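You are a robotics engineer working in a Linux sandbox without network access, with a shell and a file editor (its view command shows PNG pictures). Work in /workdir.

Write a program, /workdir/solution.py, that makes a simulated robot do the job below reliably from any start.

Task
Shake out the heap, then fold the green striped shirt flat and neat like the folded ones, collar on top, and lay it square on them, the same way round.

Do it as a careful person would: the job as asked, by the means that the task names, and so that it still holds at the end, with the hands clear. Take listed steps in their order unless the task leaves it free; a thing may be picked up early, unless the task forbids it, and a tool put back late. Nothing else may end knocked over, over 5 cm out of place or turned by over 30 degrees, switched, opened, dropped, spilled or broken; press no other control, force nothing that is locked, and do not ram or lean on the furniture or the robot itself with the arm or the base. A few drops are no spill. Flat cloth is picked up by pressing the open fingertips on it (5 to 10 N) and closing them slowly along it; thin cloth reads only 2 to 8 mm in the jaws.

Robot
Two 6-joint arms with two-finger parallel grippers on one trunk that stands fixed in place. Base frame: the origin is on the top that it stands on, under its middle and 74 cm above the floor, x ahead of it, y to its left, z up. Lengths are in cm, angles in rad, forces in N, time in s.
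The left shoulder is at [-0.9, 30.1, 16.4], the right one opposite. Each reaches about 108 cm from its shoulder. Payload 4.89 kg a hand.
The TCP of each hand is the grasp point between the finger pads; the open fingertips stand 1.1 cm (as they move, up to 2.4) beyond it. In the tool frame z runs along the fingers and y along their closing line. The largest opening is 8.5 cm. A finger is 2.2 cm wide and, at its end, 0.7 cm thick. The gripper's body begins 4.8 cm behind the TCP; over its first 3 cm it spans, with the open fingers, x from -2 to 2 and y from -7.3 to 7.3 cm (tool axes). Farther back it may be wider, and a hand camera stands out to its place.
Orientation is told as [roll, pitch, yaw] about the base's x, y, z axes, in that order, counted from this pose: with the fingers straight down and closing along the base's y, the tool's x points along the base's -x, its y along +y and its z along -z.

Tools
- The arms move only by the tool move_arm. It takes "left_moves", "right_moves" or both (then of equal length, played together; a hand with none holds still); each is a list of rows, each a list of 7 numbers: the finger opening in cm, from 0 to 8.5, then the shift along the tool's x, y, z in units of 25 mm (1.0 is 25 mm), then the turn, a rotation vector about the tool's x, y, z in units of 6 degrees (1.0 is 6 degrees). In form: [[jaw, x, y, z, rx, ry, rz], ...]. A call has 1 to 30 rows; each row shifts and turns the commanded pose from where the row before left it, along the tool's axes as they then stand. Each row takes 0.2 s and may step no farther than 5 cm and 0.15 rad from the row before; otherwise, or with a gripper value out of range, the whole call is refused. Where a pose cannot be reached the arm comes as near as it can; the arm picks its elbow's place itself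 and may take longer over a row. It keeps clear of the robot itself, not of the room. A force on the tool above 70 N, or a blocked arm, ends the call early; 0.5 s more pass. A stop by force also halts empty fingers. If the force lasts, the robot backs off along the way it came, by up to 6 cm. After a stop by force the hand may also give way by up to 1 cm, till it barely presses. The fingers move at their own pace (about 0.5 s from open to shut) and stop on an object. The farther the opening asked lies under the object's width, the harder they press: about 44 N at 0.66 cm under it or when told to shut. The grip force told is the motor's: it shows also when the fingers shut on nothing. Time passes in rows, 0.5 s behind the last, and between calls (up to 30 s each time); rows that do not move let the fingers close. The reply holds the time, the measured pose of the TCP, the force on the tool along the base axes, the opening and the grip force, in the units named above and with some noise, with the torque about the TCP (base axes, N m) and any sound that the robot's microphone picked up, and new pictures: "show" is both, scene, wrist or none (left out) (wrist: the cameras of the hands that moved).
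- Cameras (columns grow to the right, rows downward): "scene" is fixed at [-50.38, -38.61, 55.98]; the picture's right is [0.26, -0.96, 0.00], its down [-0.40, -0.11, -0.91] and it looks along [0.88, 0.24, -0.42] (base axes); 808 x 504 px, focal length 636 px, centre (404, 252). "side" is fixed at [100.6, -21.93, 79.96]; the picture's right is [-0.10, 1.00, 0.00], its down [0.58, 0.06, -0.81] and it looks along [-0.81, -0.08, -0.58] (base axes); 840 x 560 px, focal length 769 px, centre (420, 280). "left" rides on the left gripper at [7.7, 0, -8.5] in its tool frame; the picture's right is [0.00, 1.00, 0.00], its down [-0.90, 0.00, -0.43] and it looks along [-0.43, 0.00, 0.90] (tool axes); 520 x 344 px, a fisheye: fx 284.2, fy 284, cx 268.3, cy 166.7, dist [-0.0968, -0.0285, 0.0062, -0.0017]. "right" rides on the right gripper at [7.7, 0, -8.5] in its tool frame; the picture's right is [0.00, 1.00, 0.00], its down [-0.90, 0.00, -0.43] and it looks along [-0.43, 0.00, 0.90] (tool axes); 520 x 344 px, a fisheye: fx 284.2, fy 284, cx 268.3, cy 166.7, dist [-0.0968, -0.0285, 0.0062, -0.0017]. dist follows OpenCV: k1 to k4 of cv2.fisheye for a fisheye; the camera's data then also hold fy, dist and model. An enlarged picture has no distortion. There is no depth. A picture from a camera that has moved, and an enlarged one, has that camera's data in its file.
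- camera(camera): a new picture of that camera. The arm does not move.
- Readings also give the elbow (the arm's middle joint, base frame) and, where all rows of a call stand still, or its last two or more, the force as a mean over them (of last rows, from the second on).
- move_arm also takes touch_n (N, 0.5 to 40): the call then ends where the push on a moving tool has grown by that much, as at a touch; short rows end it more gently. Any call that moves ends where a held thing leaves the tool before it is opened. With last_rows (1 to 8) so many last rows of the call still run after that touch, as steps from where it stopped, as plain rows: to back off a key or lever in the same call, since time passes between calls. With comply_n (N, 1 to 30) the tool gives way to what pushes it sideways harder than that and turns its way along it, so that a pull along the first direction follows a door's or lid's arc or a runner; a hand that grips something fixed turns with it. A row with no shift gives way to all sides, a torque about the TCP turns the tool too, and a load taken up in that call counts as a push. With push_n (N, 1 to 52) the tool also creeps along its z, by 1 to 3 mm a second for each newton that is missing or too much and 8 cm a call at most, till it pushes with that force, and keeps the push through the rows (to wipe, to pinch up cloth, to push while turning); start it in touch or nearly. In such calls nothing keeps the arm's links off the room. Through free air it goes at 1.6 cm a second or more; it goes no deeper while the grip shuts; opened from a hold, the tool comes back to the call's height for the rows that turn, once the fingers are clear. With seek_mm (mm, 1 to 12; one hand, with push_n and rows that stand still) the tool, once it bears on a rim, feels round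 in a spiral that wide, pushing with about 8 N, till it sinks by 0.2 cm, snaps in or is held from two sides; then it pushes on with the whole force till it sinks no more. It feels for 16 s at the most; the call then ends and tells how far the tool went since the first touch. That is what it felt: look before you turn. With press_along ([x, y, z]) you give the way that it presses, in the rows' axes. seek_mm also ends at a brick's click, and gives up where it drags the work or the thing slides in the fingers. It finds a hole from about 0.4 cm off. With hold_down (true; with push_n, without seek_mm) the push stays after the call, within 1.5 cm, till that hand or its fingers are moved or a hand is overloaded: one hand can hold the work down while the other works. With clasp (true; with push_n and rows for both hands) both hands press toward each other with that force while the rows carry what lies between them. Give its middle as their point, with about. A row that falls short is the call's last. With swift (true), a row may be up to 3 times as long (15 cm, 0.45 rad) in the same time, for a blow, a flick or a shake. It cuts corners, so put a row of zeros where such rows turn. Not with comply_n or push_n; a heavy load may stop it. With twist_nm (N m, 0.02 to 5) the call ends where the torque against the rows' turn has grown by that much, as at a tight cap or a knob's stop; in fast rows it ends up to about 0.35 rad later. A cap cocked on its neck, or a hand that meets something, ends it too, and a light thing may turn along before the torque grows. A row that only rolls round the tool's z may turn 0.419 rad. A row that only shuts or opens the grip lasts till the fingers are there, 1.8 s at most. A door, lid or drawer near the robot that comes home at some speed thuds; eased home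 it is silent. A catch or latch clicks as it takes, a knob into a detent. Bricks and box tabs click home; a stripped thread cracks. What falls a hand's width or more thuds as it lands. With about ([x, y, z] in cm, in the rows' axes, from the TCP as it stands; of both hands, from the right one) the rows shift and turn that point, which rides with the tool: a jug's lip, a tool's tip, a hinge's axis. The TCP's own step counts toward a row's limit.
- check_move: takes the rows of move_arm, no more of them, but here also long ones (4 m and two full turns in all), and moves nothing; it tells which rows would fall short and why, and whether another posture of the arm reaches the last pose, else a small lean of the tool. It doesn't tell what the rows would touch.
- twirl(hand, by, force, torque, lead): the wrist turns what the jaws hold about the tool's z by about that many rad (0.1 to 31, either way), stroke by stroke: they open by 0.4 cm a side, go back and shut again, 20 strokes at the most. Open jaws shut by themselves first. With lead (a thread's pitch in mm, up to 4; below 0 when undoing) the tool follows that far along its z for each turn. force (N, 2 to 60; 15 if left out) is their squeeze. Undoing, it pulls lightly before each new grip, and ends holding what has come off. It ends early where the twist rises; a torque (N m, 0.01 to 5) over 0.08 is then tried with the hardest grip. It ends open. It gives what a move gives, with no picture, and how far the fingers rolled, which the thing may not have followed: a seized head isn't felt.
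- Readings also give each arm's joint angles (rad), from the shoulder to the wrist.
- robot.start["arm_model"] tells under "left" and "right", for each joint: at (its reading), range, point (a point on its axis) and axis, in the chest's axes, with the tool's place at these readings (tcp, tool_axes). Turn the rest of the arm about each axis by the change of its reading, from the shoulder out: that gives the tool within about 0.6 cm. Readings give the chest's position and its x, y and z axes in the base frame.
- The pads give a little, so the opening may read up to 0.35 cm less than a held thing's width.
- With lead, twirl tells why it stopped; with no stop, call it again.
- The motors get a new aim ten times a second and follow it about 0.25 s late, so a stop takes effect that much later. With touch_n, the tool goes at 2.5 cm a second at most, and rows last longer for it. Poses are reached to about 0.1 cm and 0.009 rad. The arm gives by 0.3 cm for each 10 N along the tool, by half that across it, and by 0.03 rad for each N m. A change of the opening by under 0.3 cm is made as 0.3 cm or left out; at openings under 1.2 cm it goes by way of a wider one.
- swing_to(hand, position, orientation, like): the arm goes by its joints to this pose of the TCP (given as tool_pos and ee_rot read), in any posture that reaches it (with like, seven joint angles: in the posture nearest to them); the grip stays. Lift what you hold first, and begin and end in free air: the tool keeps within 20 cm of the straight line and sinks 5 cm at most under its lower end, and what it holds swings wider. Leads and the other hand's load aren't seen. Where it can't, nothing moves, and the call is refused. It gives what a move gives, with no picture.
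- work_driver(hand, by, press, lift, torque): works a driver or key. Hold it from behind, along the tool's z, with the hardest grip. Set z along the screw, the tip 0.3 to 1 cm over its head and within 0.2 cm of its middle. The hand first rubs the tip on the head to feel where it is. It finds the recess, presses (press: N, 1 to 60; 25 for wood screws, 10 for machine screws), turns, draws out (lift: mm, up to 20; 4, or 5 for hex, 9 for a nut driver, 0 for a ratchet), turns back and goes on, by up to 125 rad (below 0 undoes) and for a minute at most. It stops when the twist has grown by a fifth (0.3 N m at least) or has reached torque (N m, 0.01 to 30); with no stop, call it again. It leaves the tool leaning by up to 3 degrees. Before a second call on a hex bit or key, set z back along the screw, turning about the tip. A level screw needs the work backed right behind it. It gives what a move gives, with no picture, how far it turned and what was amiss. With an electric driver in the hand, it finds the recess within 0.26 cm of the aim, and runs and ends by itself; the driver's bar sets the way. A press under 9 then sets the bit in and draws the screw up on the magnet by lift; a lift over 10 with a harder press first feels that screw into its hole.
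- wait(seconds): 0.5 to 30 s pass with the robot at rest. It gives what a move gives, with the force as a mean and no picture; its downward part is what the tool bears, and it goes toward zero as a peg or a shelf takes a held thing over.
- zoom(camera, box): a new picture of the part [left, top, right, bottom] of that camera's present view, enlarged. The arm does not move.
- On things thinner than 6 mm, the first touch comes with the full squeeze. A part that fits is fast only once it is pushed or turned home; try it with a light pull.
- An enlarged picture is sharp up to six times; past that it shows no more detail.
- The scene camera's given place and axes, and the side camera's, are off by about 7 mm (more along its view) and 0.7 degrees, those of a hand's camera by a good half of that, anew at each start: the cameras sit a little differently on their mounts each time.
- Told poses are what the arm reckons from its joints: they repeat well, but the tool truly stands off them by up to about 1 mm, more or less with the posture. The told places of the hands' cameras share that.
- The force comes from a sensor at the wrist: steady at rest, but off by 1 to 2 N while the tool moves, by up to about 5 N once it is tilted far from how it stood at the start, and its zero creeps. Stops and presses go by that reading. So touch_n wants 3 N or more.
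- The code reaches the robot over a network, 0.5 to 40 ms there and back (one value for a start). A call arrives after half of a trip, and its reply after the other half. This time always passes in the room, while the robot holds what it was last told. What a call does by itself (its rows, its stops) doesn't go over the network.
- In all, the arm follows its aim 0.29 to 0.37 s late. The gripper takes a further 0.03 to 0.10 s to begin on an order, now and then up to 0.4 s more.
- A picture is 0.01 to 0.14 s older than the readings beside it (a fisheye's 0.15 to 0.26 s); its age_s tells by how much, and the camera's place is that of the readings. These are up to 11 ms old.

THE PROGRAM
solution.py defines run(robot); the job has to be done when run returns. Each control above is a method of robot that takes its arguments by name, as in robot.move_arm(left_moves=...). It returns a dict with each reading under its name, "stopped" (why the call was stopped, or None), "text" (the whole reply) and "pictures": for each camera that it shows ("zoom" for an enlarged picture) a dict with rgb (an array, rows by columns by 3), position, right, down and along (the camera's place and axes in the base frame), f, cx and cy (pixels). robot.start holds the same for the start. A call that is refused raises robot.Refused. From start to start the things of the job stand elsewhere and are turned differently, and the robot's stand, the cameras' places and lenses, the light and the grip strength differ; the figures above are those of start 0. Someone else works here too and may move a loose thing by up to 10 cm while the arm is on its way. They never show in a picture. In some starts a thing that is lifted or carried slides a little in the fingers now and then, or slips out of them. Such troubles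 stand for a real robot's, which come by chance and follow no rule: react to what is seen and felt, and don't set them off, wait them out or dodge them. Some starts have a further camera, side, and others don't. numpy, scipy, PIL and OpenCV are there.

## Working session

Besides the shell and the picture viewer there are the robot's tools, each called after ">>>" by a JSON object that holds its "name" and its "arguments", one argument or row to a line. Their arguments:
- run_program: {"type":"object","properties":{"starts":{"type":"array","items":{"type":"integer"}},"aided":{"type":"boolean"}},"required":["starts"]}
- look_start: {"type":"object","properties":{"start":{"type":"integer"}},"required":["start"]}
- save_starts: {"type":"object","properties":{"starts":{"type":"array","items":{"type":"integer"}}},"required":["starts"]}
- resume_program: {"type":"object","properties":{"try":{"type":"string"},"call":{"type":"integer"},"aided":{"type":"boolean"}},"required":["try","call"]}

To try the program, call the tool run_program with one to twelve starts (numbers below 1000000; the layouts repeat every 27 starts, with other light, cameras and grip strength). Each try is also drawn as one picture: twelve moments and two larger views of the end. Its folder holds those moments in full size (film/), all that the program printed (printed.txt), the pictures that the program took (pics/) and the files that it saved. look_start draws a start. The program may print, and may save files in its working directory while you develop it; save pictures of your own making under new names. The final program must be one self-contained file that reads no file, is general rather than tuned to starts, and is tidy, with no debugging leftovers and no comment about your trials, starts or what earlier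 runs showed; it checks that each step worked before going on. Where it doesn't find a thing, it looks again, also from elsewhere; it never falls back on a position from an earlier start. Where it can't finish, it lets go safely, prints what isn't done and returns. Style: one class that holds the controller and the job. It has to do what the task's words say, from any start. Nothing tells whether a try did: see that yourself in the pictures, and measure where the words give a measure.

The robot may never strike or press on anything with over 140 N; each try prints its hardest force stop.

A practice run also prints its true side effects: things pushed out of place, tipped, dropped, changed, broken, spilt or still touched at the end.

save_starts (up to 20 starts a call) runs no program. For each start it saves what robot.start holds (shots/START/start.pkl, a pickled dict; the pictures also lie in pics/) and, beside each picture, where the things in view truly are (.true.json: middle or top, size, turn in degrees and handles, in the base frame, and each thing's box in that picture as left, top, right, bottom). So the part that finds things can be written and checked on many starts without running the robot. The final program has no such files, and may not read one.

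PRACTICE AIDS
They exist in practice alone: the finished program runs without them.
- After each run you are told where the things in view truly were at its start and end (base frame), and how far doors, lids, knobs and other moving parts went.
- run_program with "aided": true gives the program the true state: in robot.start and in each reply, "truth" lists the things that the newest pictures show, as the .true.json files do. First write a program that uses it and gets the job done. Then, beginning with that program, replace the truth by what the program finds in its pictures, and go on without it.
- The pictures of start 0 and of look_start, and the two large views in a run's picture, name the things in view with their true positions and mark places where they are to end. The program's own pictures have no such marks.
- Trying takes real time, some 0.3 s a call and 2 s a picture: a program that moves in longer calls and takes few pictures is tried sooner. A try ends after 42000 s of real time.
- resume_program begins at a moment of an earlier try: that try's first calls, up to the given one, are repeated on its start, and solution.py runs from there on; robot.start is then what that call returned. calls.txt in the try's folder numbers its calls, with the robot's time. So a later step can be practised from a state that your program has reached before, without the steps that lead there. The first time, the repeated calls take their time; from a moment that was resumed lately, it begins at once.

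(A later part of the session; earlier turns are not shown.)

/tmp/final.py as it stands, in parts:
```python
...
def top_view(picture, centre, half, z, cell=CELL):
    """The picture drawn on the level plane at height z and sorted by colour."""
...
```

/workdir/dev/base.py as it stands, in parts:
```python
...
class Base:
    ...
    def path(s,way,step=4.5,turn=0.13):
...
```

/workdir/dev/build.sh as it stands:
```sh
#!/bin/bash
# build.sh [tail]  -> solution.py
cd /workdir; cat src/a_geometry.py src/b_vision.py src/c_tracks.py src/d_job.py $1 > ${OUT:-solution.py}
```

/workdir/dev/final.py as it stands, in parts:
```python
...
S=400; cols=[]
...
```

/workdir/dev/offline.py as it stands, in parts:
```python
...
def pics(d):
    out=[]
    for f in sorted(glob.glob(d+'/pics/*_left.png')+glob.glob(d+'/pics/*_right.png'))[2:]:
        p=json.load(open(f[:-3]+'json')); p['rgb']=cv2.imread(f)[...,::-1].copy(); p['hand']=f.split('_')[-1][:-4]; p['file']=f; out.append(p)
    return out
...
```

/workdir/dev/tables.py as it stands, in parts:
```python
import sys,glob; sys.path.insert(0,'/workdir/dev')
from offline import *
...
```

>>> {"name": "run_program", "arguments": {
  "starts": [1000,1001,1002,1003,1004,1005,1006,1007,1008,1009,1010,1011]
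}}

```text
start 1000: the program ran to its end; ended at 10 s after 7 calls; force stops 0; side effects: none; picture: runs/042_start1000/film.png
truly, at the start (base frame, cm): green striped shirt middle [38.2, -15.6, 3.2], its own corners (two of the hem, then the upper outer ends) [[43.4, -9.5, 0.1], [38.9, -15.3, 0.1], [27.6, -12.3, 0.1], [47.6, -16.9, 0.1]], the middle of its top edge [30.8, -20.1, 0.5], 21% lying open
truly, at the end (base frame, cm): green striped shirt middle [38.2, -15.6, 3.2], its own corners (two of the hem, then the upper outer ends) [[43.4, -9.5, 0.1], [38.9, -15.3, 0.1], [27.6, -12.3, 0.1], [47.6, -16.9, 0.1]], the middle of its top edge [30.8, -20.1, 0.5], 21% lying open; folded striped shirt middle [14.3, 20.2, 3.9], turned 131.0 degrees

start 1001: the program ran to its end; ended at 10 s after 7 calls; force stops 0; side effects: none; picture: runs/042_start1001/film.png
truly, at the start (base frame, cm): green striped shirt middle [21.7, 21.9, 3.2], its own corners (two of the hem, then the upper outer ends) [[14.0, 19.7, 0.1], [21.0, 22.1, 0.1], [28.6, 13.2, 0.1], [14.6, 28.2, 0.1]], the middle of its top edge [30.4, 21.5, 0.5], 21% lying open; folded striped shirt middle [22.4, -19.5, 3.9], turned -100.0 degrees; folded striped shirt middle [21.8, -20.0, 1.8], turned -103.0 degrees; shirt board middle [22.5, -20.0, 2.3], turned -101.0 degrees
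truly, at the end (base frame, cm): green striped shirt middle [21.7, 21.9, 3.2], its own corners (two of the hem, then the upper outer ends) [[14.0, 19.7, 0.1], [21.0, 22.1, 0.1], [28.6, 13.2, 0.1], [14.6, 28.2, 0.1]], the middle of its top edge [30.4, 21.5, 0.5], 21% lying open; folded striped shirt middle [22.4, -19.5, 3.9], turned -100.0 degrees

start 1002: the program ran to its end; ended at 10 s after 7 calls; force stops 0; side effects: none; picture: runs/042_start1002/film.png
truly, at the start (base frame, cm): green striped shirt middle [45.0, -17.4, 3.2], its own corners (two of the hem, then the upper outer ends) [[50.3, -11.4, 0.1], [45.7, -17.2, 0.1], [34.5, -13.9, 0.1], [54.4, -18.9, 0.1]], the middle of its top edge [37.5, -21.8, 0.5], 21% lying open
truly, at the end (base frame, cm): green striped shirt middle [45.0, -17.4, 3.2], its own corners (two of the hem, then the upper outer ends) [[50.3, -11.4, 0.1], [45.7, -17.2, 0.1], [34.5, -13.9, 0.1], [54.4, -18.9, 0.1]], the middle of its top edge [37.5, -21.8, 0.5], 21% lying open; folded striped shirt middle [14.7, 17.7, 3.9], turned 154.0 degrees

start 1003: the program ran to its end; ended at 11 s after 7 calls; force stops 0; side effects: none; picture: runs/042_start1003/film.png
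truly, at the start (base frame, cm): green striped shirt middle [40.7, -7.6, 3.2], its own corners (two of the hem, then the upper outer ends) [[45.1, -0.9, 0.1], [41.4, -7.2, 0.1], [29.8, -5.7, 0.1], [50.2, -7.6, 0.1]], the middle of its top edge [34.0, -13.0, 0.5], 20% lying open; folded striped shirt middle [19.3, 20.2, 3.9], turned 152.0 degrees; folded striped shirt middle [19.1, 21.0, 1.8], turned 149.0 degrees; shirt board middle [18.8, 20.3, 2.3], turned 151.0 degrees
truly, at the end (base frame, cm): green striped shirt middle [40.7, -7.6, 3.2], its own corners (two of the hem, then the upper outer ends) [[45.1, -0.9, 0.1], [41.4, -7.2, 0.1], [29.8, -5.7, 0.1], [50.2, -7.6, 0.1]], the middle of its top edge [34.0, -13.0, 0.5], 20% lying open; folded striped shirt middle [19.3, 20.2, 3.9], turned 152.0 degrees

start 1004: the program ran to its end; ended at 9 s after 7 calls; force stops 0; side effects: none; picture: runs/042_start1004/film.png
truly, at the start (base frame, cm): green striped shirt middle [24.0, -25.9, 3.2], its own corners (two of the hem, then the upper outer ends) [[31.9, -27.1, 0.1], [24.6, -26.4, 0.1], [21.2, -15.2, 0.1], [27.9, -34.6, 0.1]], the middle of its top edge [16.3, -22.0, 0.5], 21% lying open
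truly, at the end (base frame, cm): green striped shirt middle [24.0, -25.9, 3.2], its own corners (two of the hem, then the upper outer ends) [[31.9, -27.1, 0.1], [24.6, -26.4, 0.1], [21.2, -15.2, 0.1], [27.9, -34.6, 0.1]], the middle of its top edge [16.3, -22.0, 0.5], 21% lying open; folded striped shirt middle [19.3, 20.4, 3.9], turned 105.0 degrees; folded striped shirt middle [19.7, 21.1, 1.8], turned 102.0 degrees; shirt board middle [19.0, 20.8, 2.3], turned 104.0 degrees

start 1005: the program ran to its end; ended at 13 s after 7 calls; force stops 0; side effects: none; picture: runs/042_start1005/film.png
truly, at the start (base frame, cm): green striped shirt middle [29.8, -13.0, 3.2], its own corners (two of the hem, then the upper outer ends) [[37.7, -12.3, 0.1], [30.4, -13.3, 0.1], [24.4, -3.3, 0.1], [35.6, -20.5, 0.1]], the middle of its top edge [21.3, -11.1, 0.5], 21% lying open; folded striped shirt middle [32.2, 24.4, 3.9], turned 83.0 degrees
truly, at the end (base frame, cm): green striped shirt middle [29.8, -13.0, 3.2], its own corners (two of the hem, then the upper outer ends) [[37.7, -12.3, 0.1], [30.4, -13.3, 0.1], [24.4, -3.3, 0.1], [35.6, -20.5, 0.1]], the middle of its top edge [21.3, -11.1, 0.5], 21% lying open; folded striped shirt middle [32.2, 24.4, 3.9], turned 83.0 degrees

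start 1006: the program ran to its end; ended at 15 s after 7 calls; force stops 0; side effects: none; picture: runs/042_start1006/film.png
truly, at the start (base frame, cm): green striped shirt middle [16.0, -13.5, 3.2], its own corners (two of the hem, then the upper outer ends) [[21.0, -19.7, 0.1], [16.1, -14.3, 0.1], [21.0, -3.7, 0.1], [13.0, -22.6, 0.1]], the middle of its top edge [12.8, -5.4, 0.5], 21% lying open; folded striped shirt middle [44.5, 9.6, 3.9], turned 69.0 degrees; folded striped shirt middle [45.3, 9.9, 1.8], turned 67.0 degrees; shirt board middle [44.5, 10.1, 2.3], turned 68.0 degrees
truly, at the end (base frame, cm): green striped shirt middle [16.0, -13.5, 3.2], its own corners (two of the hem, then the upper outer ends) [[21.0, -19.7, 0.1], [16.1, -14.3, 0.1], [21.0, -3.7, 0.1], [13.0, -22.6, 0.1]], the middle of its top edge [12.8, -5.4, 0.5], 21% lying open; folded striped shirt middle [44.5, 9.6, 3.9], turned 69.0 degrees

start 1007: the program ran to its end; ended at 11 s after 7 calls; force stops 0; side effects: none; picture: runs/042_start1007/film.png
truly, at the start (base frame, cm): green striped shirt middle [38.5, -13.8, 3.2], its own corners (two of the hem, then the upper outer ends) [[44.1, -8.1, 0.1], [39.2, -13.6, 0.1], [28.2, -9.9, 0.1], [47.8, -15.8, 0.1]], the middle of its top edge [30.8, -17.9, 0.5], 21% lying open
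truly, at the end (base frame, cm): green striped shirt middle [38.5, -13.8, 3.2], its own corners (two of the hem, then the upper outer ends) [[44.1, -8.1, 0.1], [39.2, -13.6, 0.1], [28.2, -9.9, 0.1], [47.8, -15.8, 0.1]], the middle of its top edge [30.8, -17.9, 0.5], 21% lying open; folded striped shirt middle [14.1, 18.0, 3.9], turned 145.0 degrees

start 1008: the program ran to its end; ended at 11 s after 7 calls; force stops 0; side effects: none; picture: runs/042_start1008/film.png
truly, at the start (base frame, cm): green striped shirt middle [40.5, -16.2, 3.2], its own corners (two of the hem, then the upper outer ends) [[47.8, -12.9, 0.1], [41.2, -16.3, 0.1], [32.3, -8.8, 0.1], [48.4, -21.4, 0.1]], the middle of its top edge [31.9, -17.2, 0.5], 21% lying open
truly, at the end (base frame, cm): green striped shirt middle [40.5, -16.2, 3.2], its own corners (two of the hem, then the upper outer ends) [[47.8, -12.9, 0.1], [41.2, -16.3, 0.1], [32.3, -8.8, 0.1], [48.4, -21.4, 0.1]], the middle of its top edge [31.9, -17.2, 0.5], 21% lying open; folded striped shirt middle [13.1, 19.2, 3.9], turned 131.0 degrees

start 1009: the program ran to its end; ended at 15 s after 7 calls; force stops 0; side effects: none; picture: runs/042_start1009/film.png
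truly, at the start (base frame, cm): green striped shirt middle [44.6, -23.6, 3.2], its own corners (two of the hem, then the upper outer ends) [[51.9, -20.4, 0.1], [45.3, -23.7, 0.1], [36.4, -16.1, 0.1], [52.5, -28.8, 0.1]], the middle of its top edge [35.9, -24.5, 0.5], 21% lying open
truly, at the end (base frame, cm): green striped shirt middle [44.6, -23.6, 3.2], its own corners (two of the hem, then the upper outer ends) [[51.9, -20.4, 0.1], [45.3, -23.7, 0.1], [36.4, -16.1, 0.1], [52.5, -28.8, 0.1]], the middle of its top edge [35.9, -24.5, 0.5], 21% lying open; folded striped shirt middle [24.6, 13.2, 3.9], turned 122.0 degrees

start 1010: the program ran to its end; ended at 9 s after 7 calls; force stops 0; side effects: none; picture: runs/042_start1010/film.png
truly, at the start (base frame, cm): green striped shirt middle [26.9, -17.9, 3.2], its own corners (two of the hem, then the upper outer ends) [[34.9, -17.4, 0.1], [27.6, -18.2, 0.1], [21.9, -8.1, 0.1], [32.5, -25.6, 0.1]], the middle of its top edge [18.5, -15.8, 0.5], 20% lying open
truly, at the end (base frame, cm): green striped shirt middle [26.9, -17.9, 3.2], its own corners (two of the hem, then the upper outer ends) [[34.9, -17.4, 0.1], [27.6, -18.2, 0.1], [21.9, -8.1, 0.1], [32.5, -25.6, 0.1]], the middle of its top edge [18.5, -15.8, 0.5], 20% lying open; folded striped shirt middle [29.9, 28.1, 3.9], turned 86.0 degrees

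start 1011: the program ran to its end; ended at 15 s after 7 calls; force stops 0; side effects: none; picture: runs/042_start1011/film.png
truly, at the start (base frame, cm): green striped shirt middle [22.0, -23.2, 3.2], its own corners (two of the hem, then the upper outer ends) [[29.8, -21.6, 0.1], [22.6, -23.4, 0.1], [15.7, -14.0, 0.1], [28.5, -30.0, 0.1]], the middle of its top edge [13.3, -22.1, 0.5], 21% lying open; folded striped shirt middle [19.4, 18.8, 3.9], turned 89.0 degrees; folded striped shirt middle [19.9, 19.4, 1.8], turned 86.0 degrees
truly, at the end (base frame, cm): green striped shirt middle [22.0, -23.2, 3.2], its own corners (two of the hem, then the upper outer ends) [[29.8, -21.6, 0.1], [22.6, -23.4, 0.1], [15.7, -14.0, 0.1], [28.5, -30.0, 0.1]], the middle of its top edge [13.3, -22.1, 0.5], 21% lying open
```

>>> {"name": "run_program", "arguments": {
  "starts": [1012,1017,1018,1019,1020,1021,1022,1023,1025,1026,1031,1033]
}}

```text
start 1012: the program ran to its end; ended at 10 s after 7 calls; force stops 0; side effects: none; picture: runs/043_start1012/film.png
truly, at the start (base frame, cm): green striped shirt middle [20.8, 19.4, 3.2], its own corners (two of the hem, then the upper outer ends) [[12.9, 17.9, 0.1], [20.1, 19.6, 0.1], [27.0, 10.2, 0.1], [14.3, 26.3, 0.1]], the middle of its top edge [29.4, 18.2, 0.5], 20% lying open
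truly, at the end (base frame, cm): green striped shirt middle [20.8, 19.4, 3.2], its own corners (two of the hem, then the upper outer ends) [[12.9, 17.9, 0.1], [20.1, 19.6, 0.1], [27.0, 10.2, 0.1], [14.3, 26.3, 0.1]], the middle of its top edge [29.4, 18.2, 0.5], 20% lying open; folded striped shirt middle [22.0, -19.0, 3.9], turned -95.0 degrees

start 1017: the program ran to its end; ended at 13 s after 9 calls; force stops 0; side effects: none; picture: runs/043_start1017/film.png
truly, at the start (base frame, cm): green striped shirt middle [20.8, -1.2, 3.2], its own corners (two of the hem, then the upper outer ends) [[27.6, 3.0, 0.1], [21.6, -1.2, 0.1], [11.7, 5.1, 0.1], [29.4, -5.3, 0.1]], the middle of its top edge [12.4, -3.3, 0.5], 21% lying open
truly, at the end (base frame, cm): green striped shirt middle [20.8, -1.2, 3.2], its own corners (two of the hem, then the upper outer ends) [[27.6, 3.0, 0.1], [21.6, -1.2, 0.1], [11.7, 5.1, 0.1], [29.4, -5.3, 0.1]], the middle of its top edge [12.4, -3.3, 0.5], 21% lying open
an arm is held up

start 1018: the program ran to its end; ended at 11 s after 7 calls; force stops 0; side effects: none; picture: runs/043_start1018/film.png
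truly, at the start (base frame, cm): green striped shirt middle [16.8, -23.9, 3.2], its own corners (two of the hem, then the upper outer ends) [[24.7, -24.4, 0.1], [17.4, -24.3, 0.1], [13.1, -13.4, 0.1], [21.3, -32.2, 0.1]], the middle of its top edge [8.7, -20.6, 0.5], 21% lying open; folded striped shirt middle [22.4, 17.8, 3.9], turned 66.0 degrees; folded striped shirt middle [23.2, 18.1, 1.8], turned 63.0 degrees; shirt board middle [22.5, 18.3, 2.3], turned 65.0 degrees
truly, at the end (base frame, cm): green striped shirt middle [16.8, -23.9, 3.2], its own corners (two of the hem, then the upper outer ends) [[24.7, -24.4, 0.1], [17.4, -24.3, 0.1], [13.1, -13.4, 0.1], [21.3, -32.2, 0.1]], the middle of its top edge [8.7, -20.6, 0.5], 21% lying open; folded striped shirt middle [22.4, 17.8, 3.9], turned 66.0 degrees

start 1019: the program ran to its end; ended at 11 s after 7 calls; force stops 0; side effects: none; picture: runs/043_start1019/film.png
truly, at the start (base frame, cm): green striped shirt middle [26.6, -2.2, 3.2], its own corners (two of the hem, then the upper outer ends) [[31.2, 4.3, 0.1], [27.2, -1.9, 0.1], [15.7, 0.1, 0.1], [36.0, -2.7, 0.1]], the middle of its top edge [19.6, -7.4, 0.5], 21% lying open
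truly, at the end (base frame, cm): green striped shirt middle [26.6, -2.2, 3.2], its own corners (two of the hem, then the upper outer ends) [[31.2, 4.3, 0.1], [27.2, -1.9, 0.1], [15.7, 0.1, 0.1], [36.0, -2.7, 0.1]], the middle of its top edge [19.6, -7.4, 0.5], 21% lying open; folded striped shirt middle [-9.3, 23.5, 3.9], turned 157.0 degrees

start 1020: the program ran to its end; ended at 16 s after 7 calls; force stops 0; side effects: none; picture: runs/043_start1020/film.png
truly, at the start (base frame, cm): green striped shirt middle [28.1, -24.4, 3.2], its own corners (two of the hem, then the upper outer ends) [[36.0, -23.3, 0.1], [28.8, -24.7, 0.1], [22.3, -15.0, 0.1], [34.3, -31.6, 0.1]], the middle of its top edge [19.5, -23.0, 0.5], 20% lying open
truly, at the end (base frame, cm): green striped shirt middle [28.1, -24.4, 3.2], its own corners (two of the hem, then the upper outer ends) [[36.0, -23.3, 0.1], [28.8, -24.7, 0.1], [22.3, -15.0, 0.1], [34.3, -31.6, 0.1]], the middle of its top edge [19.5, -23.0, 0.5], 20% lying open

start 1021: the program ran to its end; ended at 14 s after 7 calls; force stops 0; side effects: none; picture: runs/043_start1021/film.png
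truly, at the start (base frame, cm): green striped shirt middle [50.3, -15.9, 3.2], its own corners (two of the hem, then the upper outer ends) [[54.8, -9.3, 0.1], [50.9, -15.5, 0.1], [39.4, -13.7, 0.1], [59.7, -16.2, 0.1]], the middle of its top edge [43.3, -21.1, 0.5], 21% lying open
truly, at the end (base frame, cm): green striped shirt middle [50.3, -15.9, 3.2], its own corners (two of the hem, then the upper outer ends) [[54.8, -9.3, 0.1], [50.9, -15.5, 0.1], [39.4, -13.7, 0.1], [59.7, -16.2, 0.1]], the middle of its top edge [43.3, -21.1, 0.5], 21% lying open; folded striped shirt middle [17.9, 16.9, 3.9], turned 142.0 degrees

start 1022: the program ran to its end; ended at 10 s after 7 calls; force stops 0; side effects: none; picture: runs/043_start1022/film.png
truly, at the start (base frame, cm): green striped shirt middle [30.7, -12.3, 3.2], its own corners (two of the hem, then the upper outer ends) [[38.4, -10.3, 0.1], [31.4, -12.5, 0.1], [23.9, -3.5, 0.1], [37.6, -18.7, 0.1]], the middle of its top edge [22.0, -11.7, 0.5], 21% lying open
truly, at the end (base frame, cm): green striped shirt middle [30.7, -12.3, 3.2], its own corners (two of the hem, then the upper outer ends) [[38.4, -10.3, 0.1], [31.4, -12.5, 0.1], [23.9, -3.5, 0.1], [37.6, -18.7, 0.1]], the middle of its top edge [22.0, -11.7, 0.5], 21% lying open; folded striped shirt middle [29.5, 23.5, 3.9], turned 93.0 degrees

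start 1023: the program ran to its end; ended at 15 s after 7 calls; force stops 0; side effects: none; picture: runs/043_start1023/film.png
truly, at the start (base frame, cm): green striped shirt middle [24.9, -23.6, 3.2], its own corners (two of the hem, then the upper outer ends) [[32.8, -24.5, 0.1], [25.4, -24.0, 0.1], [21.8, -12.9, 0.1], [28.9, -32.1, 0.1]], the middle of its top edge [17.0, -19.8, 0.5], 21% lying open; folded striped shirt middle [22.4, 20.6, 3.9], turned 108.0 degrees
truly, at the end (base frame, cm): green striped shirt middle [24.9, -23.6, 3.2], its own corners (two of the hem, then the upper outer ends) [[32.8, -24.5, 0.1], [25.4, -24.0, 0.1], [21.8, -12.9, 0.1], [28.9, -32.1, 0.1]], the middle of its top edge [17.0, -19.8, 0.5], 21% lying open

start 1025: the program ran to its end; ended at 20 s after 9 calls; force stops 0; side effects: none; picture: runs/043_start1025/film.png
truly, at the start (base frame, cm): green striped shirt middle [27.4, -11.1, 3.2], its own corners (two of the hem, then the upper outer ends) [[34.9, -13.7, 0.1], [27.9, -11.7, 0.1], [26.5, -0.1, 0.1], [29.6, -20.4, 0.1]], the middle of its top edge [20.5, -5.9, 0.5], 21% lying open; folded striped shirt middle [30.5, 25.3, 3.9], turned 106.0 degrees
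truly, at the end (base frame, cm): green striped shirt middle [27.4, -11.1, 3.2], its own corners (two of the hem, then the upper outer ends) [[34.9, -13.7, 0.1], [27.9, -11.7, 0.1], [26.5, -0.1, 0.1], [29.6, -20.4, 0.1]], the middle of its top edge [20.5, -5.9, 0.5], 21% lying open; folded striped shirt middle [30.5, 25.3, 3.9], turned 106.0 degrees; folded striped shirt middle [30.8, 26.0, 1.8], turned 103.0 degrees; shirt board middle [30.2, 25.7, 2.3], turned 105.0 degrees

start 1026: the program ran to its end; ended at 16 s after 7 calls; force stops 0; side effects: none; picture: runs/043_start1026/film.png
truly, at the start (base frame, cm): green striped shirt middle [12.6, -16.9, 3.2], its own corners (two of the hem, then the upper outer ends) [[19.1, -21.4, 0.1], [12.9, -17.6, 0.1], [14.7, -6.0, 0.1], [12.3, -26.4, 0.1]], the middle of its top edge [7.3, -10.0, 0.5], 20% lying open; folded striped shirt middle [40.4, 11.9, 3.9], turned 54.0 degrees; folded striped shirt middle [41.2, 12.1, 1.8], turned 51.0 degrees; shirt board middle [40.6, 12.4, 2.3], turned 53.0 degrees
truly, at the end (base frame, cm): green striped shirt middle [12.6, -16.9, 3.2], its own corners (two of the hem, then the upper outer ends) [[19.1, -21.4, 0.1], [12.9, -17.6, 0.1], [14.7, -6.0, 0.1], [12.3, -26.4, 0.1]], the middle of its top edge [7.3, -10.0, 0.5], 20% lying open; folded striped shirt middle [40.4, 11.9, 3.9], turned 54.0 degrees

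start 1031: the program ran to its end; ended at 14 s after 7 calls; force stops 0; side effects: none; picture: runs/043_start1031/film.png
truly, at the start (base frame, cm): green striped shirt middle [24.0, -25.9, 3.2], its own corners (two of the hem, then the upper outer ends) [[31.9, -27.1, 0.1], [24.6, -26.4, 0.1], [21.2, -15.2, 0.1], [27.9, -34.6, 0.1]], the middle of its top edge [16.3, -22.0, 0.5], 21% lying open; folded striped shirt middle [19.3, 20.4, 3.9], turned 105.0 degrees
truly, at the end (base frame, cm): green striped shirt middle [24.0, -25.9, 3.2], its own corners (two of the hem, then the upper outer ends) [[31.9, -27.1, 0.1], [24.6, -26.4, 0.1], [21.2, -15.2, 0.1], [27.9, -34.6, 0.1]], the middle of its top edge [16.3, -22.0, 0.5], 21% lying open

start 1033: the program ran to its end; ended at 16 s after 7 calls; force stops 0; side effects: none; picture: runs/043_start1033/film.png
truly, at the start (base frame, cm): green striped shirt middle [16.0, -13.5, 3.2], its own corners (two of the hem, then the upper outer ends) [[21.0, -19.7, 0.1], [16.1, -14.3, 0.1], [21.0, -3.7, 0.1], [13.0, -22.6, 0.1]], the middle of its top edge [12.8, -5.4, 0.5], 21% lying open; folded striped shirt middle [44.5, 9.6, 3.9], turned 69.0 degrees; folded striped shirt middle [45.3, 9.9, 1.8], turned 67.0 degrees; shirt board middle [44.5, 10.1, 2.3], turned 68.0 degrees
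truly, at the end (base frame, cm): green striped shirt middle [16.0, -13.5, 3.2], its own corners (two of the hem, then the upper outer ends) [[21.0, -19.7, 0.1], [16.1, -14.3, 0.1], [21.0, -3.7, 0.1], [13.0, -22.6, 0.1]], the middle of its top edge [12.8, -5.4, 0.5], 21% lying open; folded striped shirt middle [44.5, 9.6, 3.9], turned 69.0 degrees
```

>>> {"name": "run_program", "arguments": {
  "starts": [1013,1014,1015,1016,1024,1032,1037,1038,1045,1049,1053,1060]
}}

```text
start 1013: the program ran to its end; ended at 15 s after 7 calls; force stops 0; side effects: none; picture: runs/044_start1013/film.png
truly, at the start (base frame, cm): green striped shirt middle [41.6, -13.4, 3.2], its own corners (two of the hem, then the upper outer ends) [[48.9, -10.2, 0.1], [42.4, -13.5, 0.1], [33.5, -5.8, 0.1], [49.5, -18.7, 0.1]], the middle of its top edge [33.0, -14.2, 0.5], 21% lying open
truly, at the end (base frame, cm): green striped shirt middle [41.6, -13.4, 3.2], its own corners (two of the hem, then the upper outer ends) [[48.9, -10.2, 0.1], [42.4, -13.5, 0.1], [33.5, -5.8, 0.1], [49.5, -18.7, 0.1]], the middle of its top edge [33.0, -14.2, 0.5], 21% lying open; folded striped shirt middle [17.3, 14.3, 3.9], turned 117.0 degrees

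start 1014: the program ran to its end; ended at 15 s after 7 calls; force stops 0; side effects: none; picture: runs/044_start1014/film.png
truly, at the start (base frame, cm): green striped shirt middle [58.0, -27.9, 3.2], its own corners (two of the hem, then the upper outer ends) [[64.6, -23.5, 0.1], [58.7, -27.8, 0.1], [48.7, -21.8, 0.1], [66.6, -31.8, 0.1]], the middle of its top edge [49.6, -30.2, 0.5], 20% lying open; folded striped shirt middle [25.0, 5.3, 3.9], turned 130.0 degrees; folded striped shirt middle [25.1, 6.2, 1.8], turned 127.0 degrees; shirt board middle [24.6, 5.6, 2.3], turned 129.0 degrees
truly, at the end (base frame, cm): green striped shirt middle [58.0, -27.9, 3.2], its own corners (two of the hem, then the upper outer ends) [[64.6, -23.5, 0.1], [58.7, -27.8, 0.1], [48.7, -21.8, 0.1], [66.6, -31.8, 0.1]], the middle of its top edge [49.6, -30.2, 0.5], 20% lying open; folded striped shirt middle [25.0, 5.3, 3.9], turned 130.0 degrees; folded striped shirt middle [25.1, 6.2, 1.8], turned 127.0 degrees; shirt board middle [24.6, 5.6, 2.3], turned 129.0 degrees

start 1015: the program ran to its end; ended at 15 s after 7 calls; force stops 0; side effects: none; picture: runs/044_start1015/film.png
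truly, at the start (base frame, cm): green striped shirt middle [51.1, -28.1, 3.2], its own corners (two of the hem, then the upper outer ends) [[57.2, -22.9, 0.1], [51.8, -27.9, 0.1], [41.2, -23.1, 0.1], [60.1, -30.9, 0.1]], the middle of its top edge [43.0, -31.3, 0.5], 21% lying open; folded striped shirt middle [21.6, 8.5, 3.9], turned 135.0 degrees; folded striped shirt middle [21.5, 9.4, 1.8], turned 132.0 degrees; shirt board middle [21.1, 8.8, 2.3], turned 134.0 degrees
truly, at the end (base frame, cm): green striped shirt middle [51.1, -28.1, 3.2], its own corners (two of the hem, then the upper outer ends) [[57.2, -22.9, 0.1], [51.8, -27.9, 0.1], [41.2, -23.1, 0.1], [60.1, -30.9, 0.1]], the middle of its top edge [43.0, -31.3, 0.5], 21% lying open; folded striped shirt middle [21.6, 8.5, 3.9], turned 135.0 degrees; folded striped shirt middle [21.5, 9.4, 1.8], turned 132.0 degrees; shirt board middle [21.1, 8.8, 2.3], turned 134.0 degrees

start 1016: the program ran to its end; ended at 12 s after 7 calls; force stops 0; side effects: none; picture: runs/044_start1016/film.png
truly, at the start (base frame, cm): green striped shirt middle [11.7, 16.4, 3.2], its own corners (two of the hem, then the upper outer ends) [[3.8, 14.9, 0.1], [11.0, 16.6, 0.1], [17.8, 7.1, 0.1], [5.2, 23.3, 0.1]], the middle of its top edge [20.3, 15.2, 0.5], 20% lying open; folded striped shirt middle [24.2, -19.7, 3.9], turned -111.0 degrees; shirt board middle [24.2, -20.3, 2.3], turned -112.0 degrees; folded striped shirt middle [23.5, -20.1, 1.8], turned -114.0 degrees
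truly, at the end (base frame, cm): green striped shirt middle [11.7, 16.4, 3.2], its own corners (two of the hem, then the upper outer ends) [[3.8, 14.9, 0.1], [11.0, 16.6, 0.1], [17.8, 7.1, 0.1], [5.2, 23.3, 0.1]], the middle of its top edge [20.3, 15.2, 0.5], 20% lying open; folded striped shirt middle [24.2, -19.7, 3.9], turned -111.0 degrees

start 1024: the program ran to its end; ended at 15 s after 7 calls; force stops 0; side effects: none; picture: runs/044_start1024/film.png
truly, at the start (base frame, cm): green striped shirt middle [50.8, -14.7, 3.2], its own corners (two of the hem, then the upper outer ends) [[56.3, -9.1, 0.1], [51.5, -14.5, 0.1], [40.4, -10.7, 0.1], [60.0, -16.8, 0.1]], the middle of its top edge [43.0, -18.7, 0.5], 21% lying open
truly, at the end (base frame, cm): green striped shirt middle [50.8, -14.7, 3.2], its own corners (two of the hem, then the upper outer ends) [[56.3, -9.1, 0.1], [51.5, -14.5, 0.1], [40.4, -10.7, 0.1], [60.0, -16.8, 0.1]], the middle of its top edge [43.0, -18.7, 0.5], 21% lying open; folded striped shirt middle [16.6, 13.6, 3.9], turned 140.0 degrees

start 1032: the program ran to its end; ended at 13 s after 7 calls; force stops 0; side effects: none; picture: runs/044_start1032/film.png
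truly, at the start (base frame, cm): green striped shirt middle [29.7, -13.0, 3.2], its own corners (two of the hem, then the upper outer ends) [[37.7, -12.3, 0.1], [30.4, -13.4, 0.1], [24.4, -3.3, 0.1], [35.5, -20.5, 0.1]], the middle of its top edge [21.3, -11.1, 0.5], 21% lying open
truly, at the end (base frame, cm): green striped shirt middle [29.7, -13.0, 3.2], its own corners (two of the hem, then the upper outer ends) [[37.7, -12.3, 0.1], [30.4, -13.4, 0.1], [24.4, -3.3, 0.1], [35.5, -20.5, 0.1]], the middle of its top edge [21.3, -11.1, 0.5], 21% lying open; folded striped shirt middle [32.2, 24.3, 3.9], turned 83.0 degrees

start 1037: the program ran to its end; ended at 10 s after 7 calls; force stops 0; side effects: none; picture: runs/044_start1037/film.png
truly, at the start (base frame, cm): green striped shirt middle [26.9, -17.9, 3.2], its own corners (two of the hem, then the upper outer ends) [[34.9, -17.4, 0.1], [27.6, -18.3, 0.1], [21.8, -8.1, 0.1], [32.5, -25.6, 0.1]], the middle of its top edge [18.5, -15.8, 0.5], 20% lying open
truly, at the end (base frame, cm): green striped shirt middle [26.9, -17.9, 3.2], its own corners (two of the hem, then the upper outer ends) [[34.9, -17.4, 0.1], [27.6, -18.3, 0.1], [21.8, -8.1, 0.1], [32.5, -25.6, 0.1]], the middle of its top edge [18.5, -15.8, 0.5], 20% lying open; folded striped shirt middle [30.0, 28.1, 3.9], turned 86.0 degrees

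start 1038: the program ran to its end; ended at 15 s after 7 calls; force stops 0; side effects: none; picture: runs/044_start1038/film.png
truly, at the start (base frame, cm): green striped shirt middle [22.0, -23.2, 3.2], its own corners (two of the hem, then the upper outer ends) [[29.8, -21.6, 0.1], [22.6, -23.4, 0.1], [15.7, -14.0, 0.1], [28.5, -30.0, 0.1]], the middle of its top edge [13.3, -22.1, 0.5], 21% lying open; folded striped shirt middle [19.4, 18.8, 3.9], turned 89.0 degrees; folded striped shirt middle [19.9, 19.4, 1.8], turned 86.0 degrees
truly, at the end (base frame, cm): green striped shirt middle [22.0, -23.2, 3.2], its own corners (two of the hem, then the upper outer ends) [[29.8, -21.6, 0.1], [22.6, -23.4, 0.1], [15.7, -14.0, 0.1], [28.5, -30.0, 0.1]], the middle of its top edge [13.3, -22.1, 0.5], 21% lying open

start 1045: the program ran to its end; ended at 15 s after 7 calls; force stops 0; side effects: none; picture: runs/044_start1045/film.png
truly, at the start (base frame, cm): green striped shirt middle [16.9, -24.0, 3.1], its own corners (two of the hem, then the upper outer ends) [[24.7, -24.4, 0.1], [17.4, -24.3, 0.1], [13.1, -13.4, 0.1], [21.3, -32.2, 0.1]], the middle of its top edge [8.7, -20.6, 0.5], 20% lying open
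truly, at the end (base frame, cm): green striped shirt middle [16.8, -23.9, 3.1], its own corners (two of the hem, then the upper outer ends) [[24.7, -24.4, 0.1], [17.4, -24.3, 0.1], [13.1, -13.4, 0.1], [21.3, -32.2, 0.1]], the middle of its top edge [8.7, -20.6, 0.5], 21% lying open

start 1049: the program ran to its end; ended at 10 s after 7 calls; force stops 0; side effects: none; picture: runs/044_start1049/film.png
truly, at the start (base frame, cm): green striped shirt middle [30.7, -12.3, 3.2], its own corners (two of the hem, then the upper outer ends) [[38.4, -10.2, 0.1], [31.4, -12.5, 0.1], [23.9, -3.5, 0.1], [37.6, -18.7, 0.1]], the middle of its top edge [22.0, -11.7, 0.5], 21% lying open
truly, at the end (base frame, cm): green striped shirt middle [30.7, -12.3, 3.2], its own corners (two of the hem, then the upper outer ends) [[38.4, -10.2, 0.1], [31.4, -12.5, 0.1], [23.9, -3.5, 0.1], [37.6, -18.7, 0.1]], the middle of its top edge [22.0, -11.7, 0.5], 21% lying open; folded striped shirt middle [29.5, 23.5, 3.9], turned 93.0 degrees

start 1053: the program ran to its end; ended at 17 s after 7 calls; force stops 0; side effects: none; picture: runs/044_start1053/film.png
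truly, at the start (base frame, cm): green striped shirt middle [12.6, -16.9, 3.2], its own corners (two of the hem, then the upper outer ends) [[19.1, -21.4, 0.1], [12.9, -17.6, 0.1], [14.7, -6.0, 0.1], [12.3, -26.4, 0.1]], the middle of its top edge [7.3, -10.0, 0.5], 20% lying open; folded striped shirt middle [40.4, 11.9, 3.9], turned 54.0 degrees; folded striped shirt middle [41.2, 12.1, 1.8], turned 51.0 degrees; shirt board middle [40.6, 12.4, 2.3], turned 53.0 degrees
truly, at the end (base frame, cm): green striped shirt middle [12.6, -16.9, 3.2], its own corners (two of the hem, then the upper outer ends) [[19.1, -21.4, 0.1], [12.9, -17.6, 0.1], [14.7, -6.0, 0.1], [12.3, -26.4, 0.1]], the middle of its top edge [7.3, -10.0, 0.5], 20% lying open; folded striped shirt middle [40.4, 11.9, 3.9], turned 54.0 degrees; folded striped shirt middle [41.2, 12.1, 1.8], turned 51.0 degrees; shirt board middle [40.6, 12.4, 2.3], turned 53.0 degrees

start 1060: the program ran to its end; ended at 16 s after 7 calls; force stops 0; side effects: none; picture: runs/044_start1060/film.png
truly, at the start (base frame, cm): green striped shirt middle [16.0, -13.5, 3.2], its own corners (two of the hem, then the upper outer ends) [[21.0, -19.7, 0.1], [16.1, -14.3, 0.1], [21.0, -3.7, 0.1], [13.0, -22.6, 0.1]], the middle of its top edge [12.8, -5.4, 0.5], 21% lying open; folded striped shirt middle [44.5, 9.6, 3.9], turned 69.0 degrees; folded striped shirt middle [45.3, 9.9, 1.8], turned 67.0 degrees; shirt board middle [44.5, 10.1, 2.3], turned 68.0 degrees
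truly, at the end (base frame, cm): green striped shirt middle [16.0, -13.5, 3.2], its own corners (two of the hem, then the upper outer ends) [[21.0, -19.7, 0.1], [16.1, -14.3, 0.1], [21.0, -3.7, 0.1], [13.0, -22.6, 0.1]], the middle of its top edge [12.8, -5.4, 0.5], 21% lying open; folded striped shirt middle [44.5, 9.6, 3.9], turned 69.0 degrees
```

```bash
cd /workdir; bash dev/build.sh; cat runs/043_start1017/calls.txt; ls runs/043_start1017/pics runs/043_start1025/pics; python dev/tables.py /tmp/t.jpg 043_start1017 043_start1025 $(cd runs; ls -d 042_start* 043_start* 044_start* | grep -v -E "1017|1025") | awk '{ if ($(NF-2)>3 || $NF<0.9 || NR<3) print }'
```

```text
1 2.1 s move_arm
2 2.1 s camera
3 2.2 s camera
4 7.9 s move_arm
5 8.8 s move_arm
6 9.7 s move_arm
7 10.7 s move_arm
8 11.6 s move_arm
9 12.5 s move_arm
runs/043_start1017/pics:
000_left.json
000_left.png
000_right.json
000_right.png
000_scene.json
000_scene.png
000_side.json
000_side.png
002_left.json
002_left.png
003_right.json
003_right.png

runs/043_start1025/pics:
000_left.json
000_left.png
000_right.json
000_right.png
000_scene.json
000_scene.png
000_side.json
000_side.png
002_left.json
002_left.png
003_right.json
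003_right.png
007_right.json
007_right.png
011_right.json
011_right.png
43_start1017 [19. 37.] [88.  49.5] worst out 98 wall 0.2
43_start1025 [13. 12.] [59.5 38. ] worst out 0 wall 1.0
42_start1004 [ 8. 11.] [58.5 49. ] worst out 23 wall 1.0
42_start1006 [23. 14.] [60. 40.] worst out 15 wall 1.0
42_start1010 [11. 12.] [59. 39.] worst out 5 wall 1.0
44_start1014 [ 21. -20.] [60.  39.5] worst out 9 wall 1.0
44_start1060 [23. 15.] [59. 40.] worst out 12 wall 1.0
```

View /workdir/runs/043_start1017/film.png

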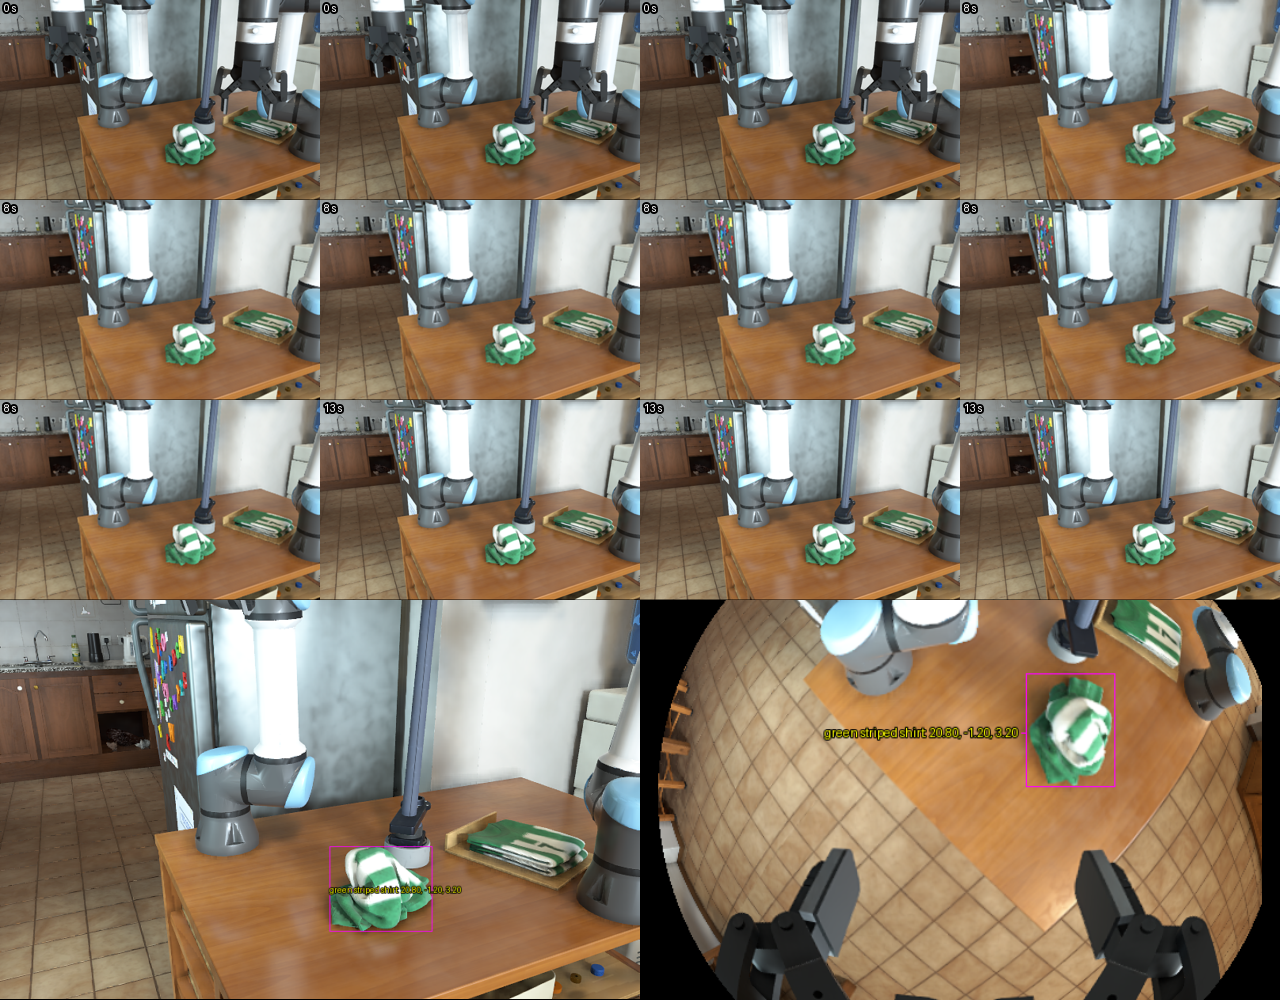

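```bash
cd /workdir; python dev/tables.py /tmp/t.jpg 043_start1017 042_start1004 042_start1006 044_start1014 044_start1060 042_start1010 026_start204 038_start213 >/dev/null
```

```text
(no output)
```

View /tmp/t.jpg

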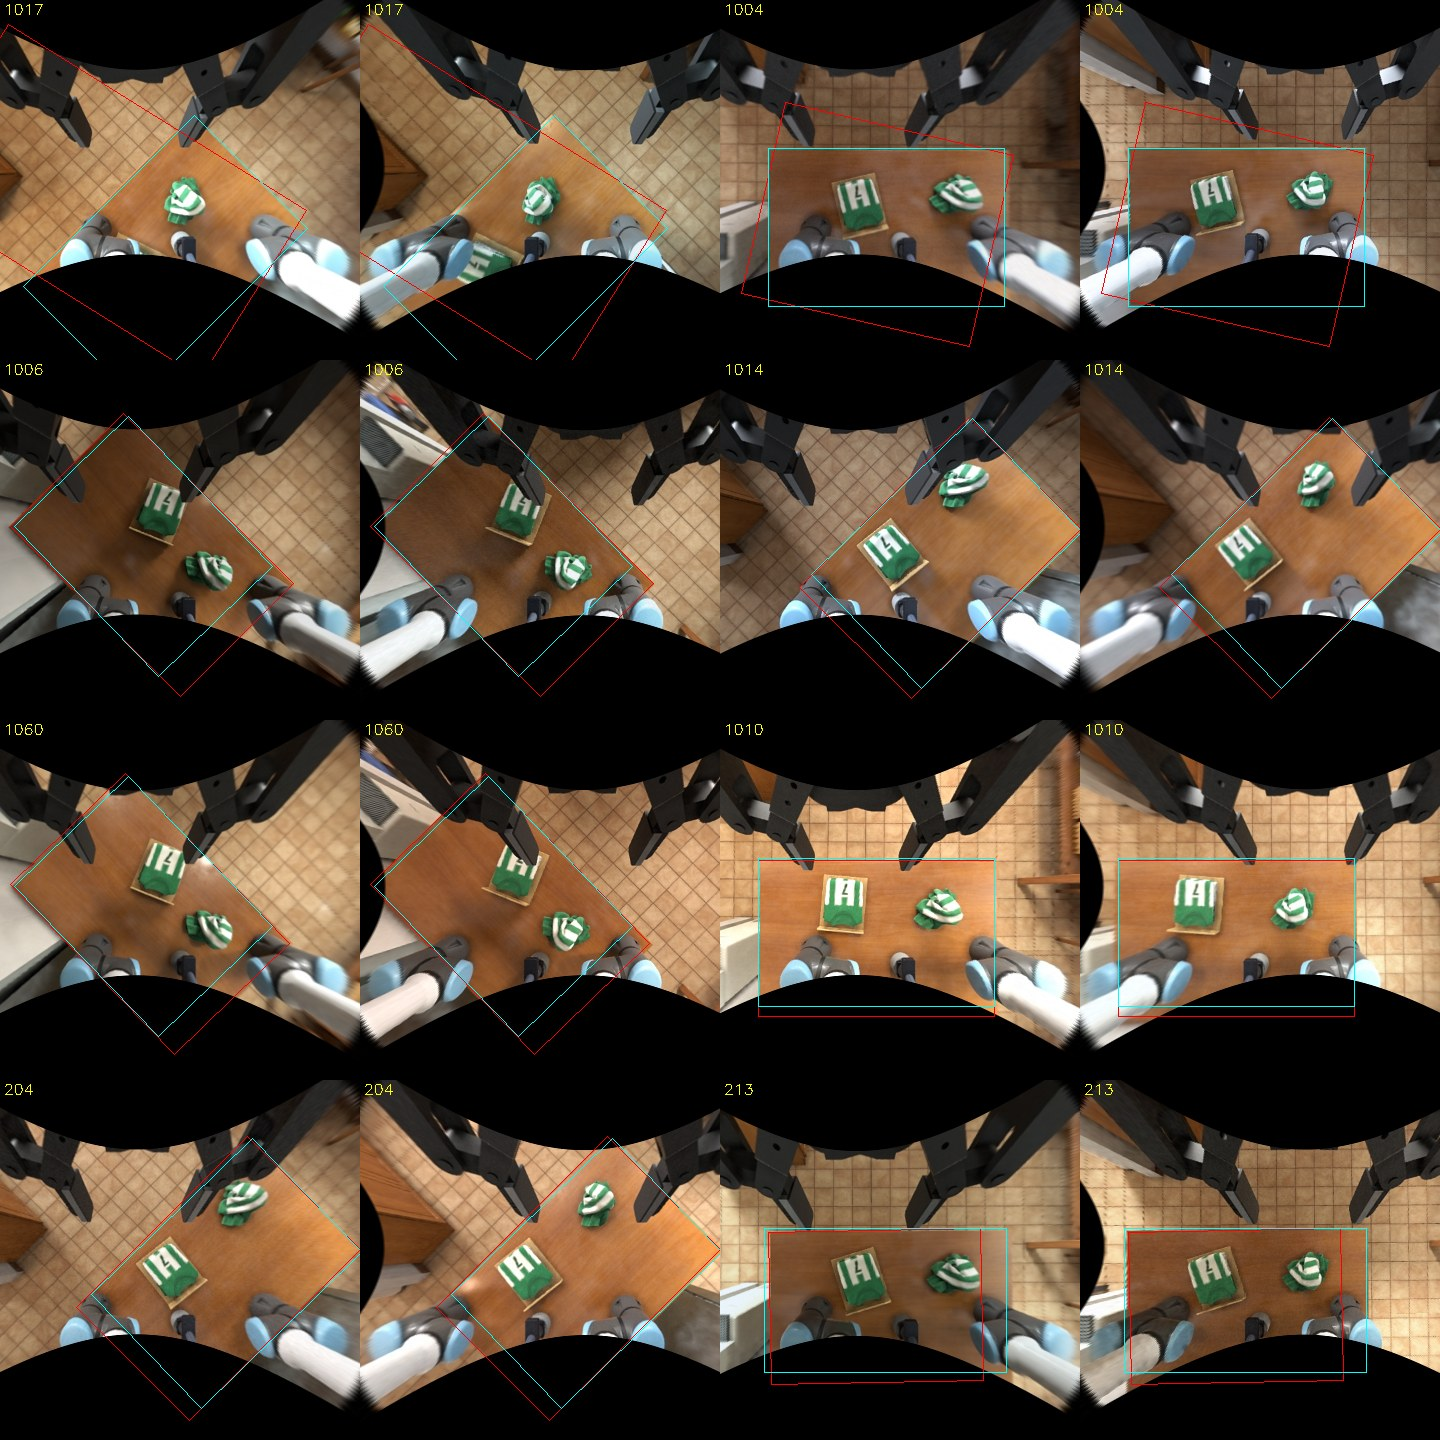

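```bash
cd /workdir; cat > dev/tex.py <<'E'
import sys,glob; sys.path.insert(0,'/workdir/dev')
from offline import *
from scipy import ndimage
ims=[]
for d in sys.argv[1:]:
    d='/workdir/runs/'+d; row=[]
    for p in pics(d)[:2]:
        v=S.top_view(p,S.MIDDLE,90,0,.5); L=v.light.astype(np.float32)
        bh=ndimage.grey_closing(L,5)-L
        wood=ndimage.binary_erosion((v.warmth>.3)&(L>3.5),iterations=2)
        im=np.dstack([np.clip(bh*1500,0,255)]*3); im[~wood]=(90,0,0); im=im[::-1,::-1].astype(np.uint8).copy(); cv2.putText(im,d[-4:],(3,14),0,.5,(0,255,255),1); row.append(im)
    ims.append(np.hstack(row))
cv2.imwrite('/tmp/t.jpg',np.vstack([np.hstack(ims[i:i+2]) for i in range(0,len(ims),2)]),[1,88])
E
python dev/tex.py 043_start1017 042_start1004 041_start228 041_start223 044_start1060 042_start1010 026_start202 038_start213
```

```text
(no output)
```

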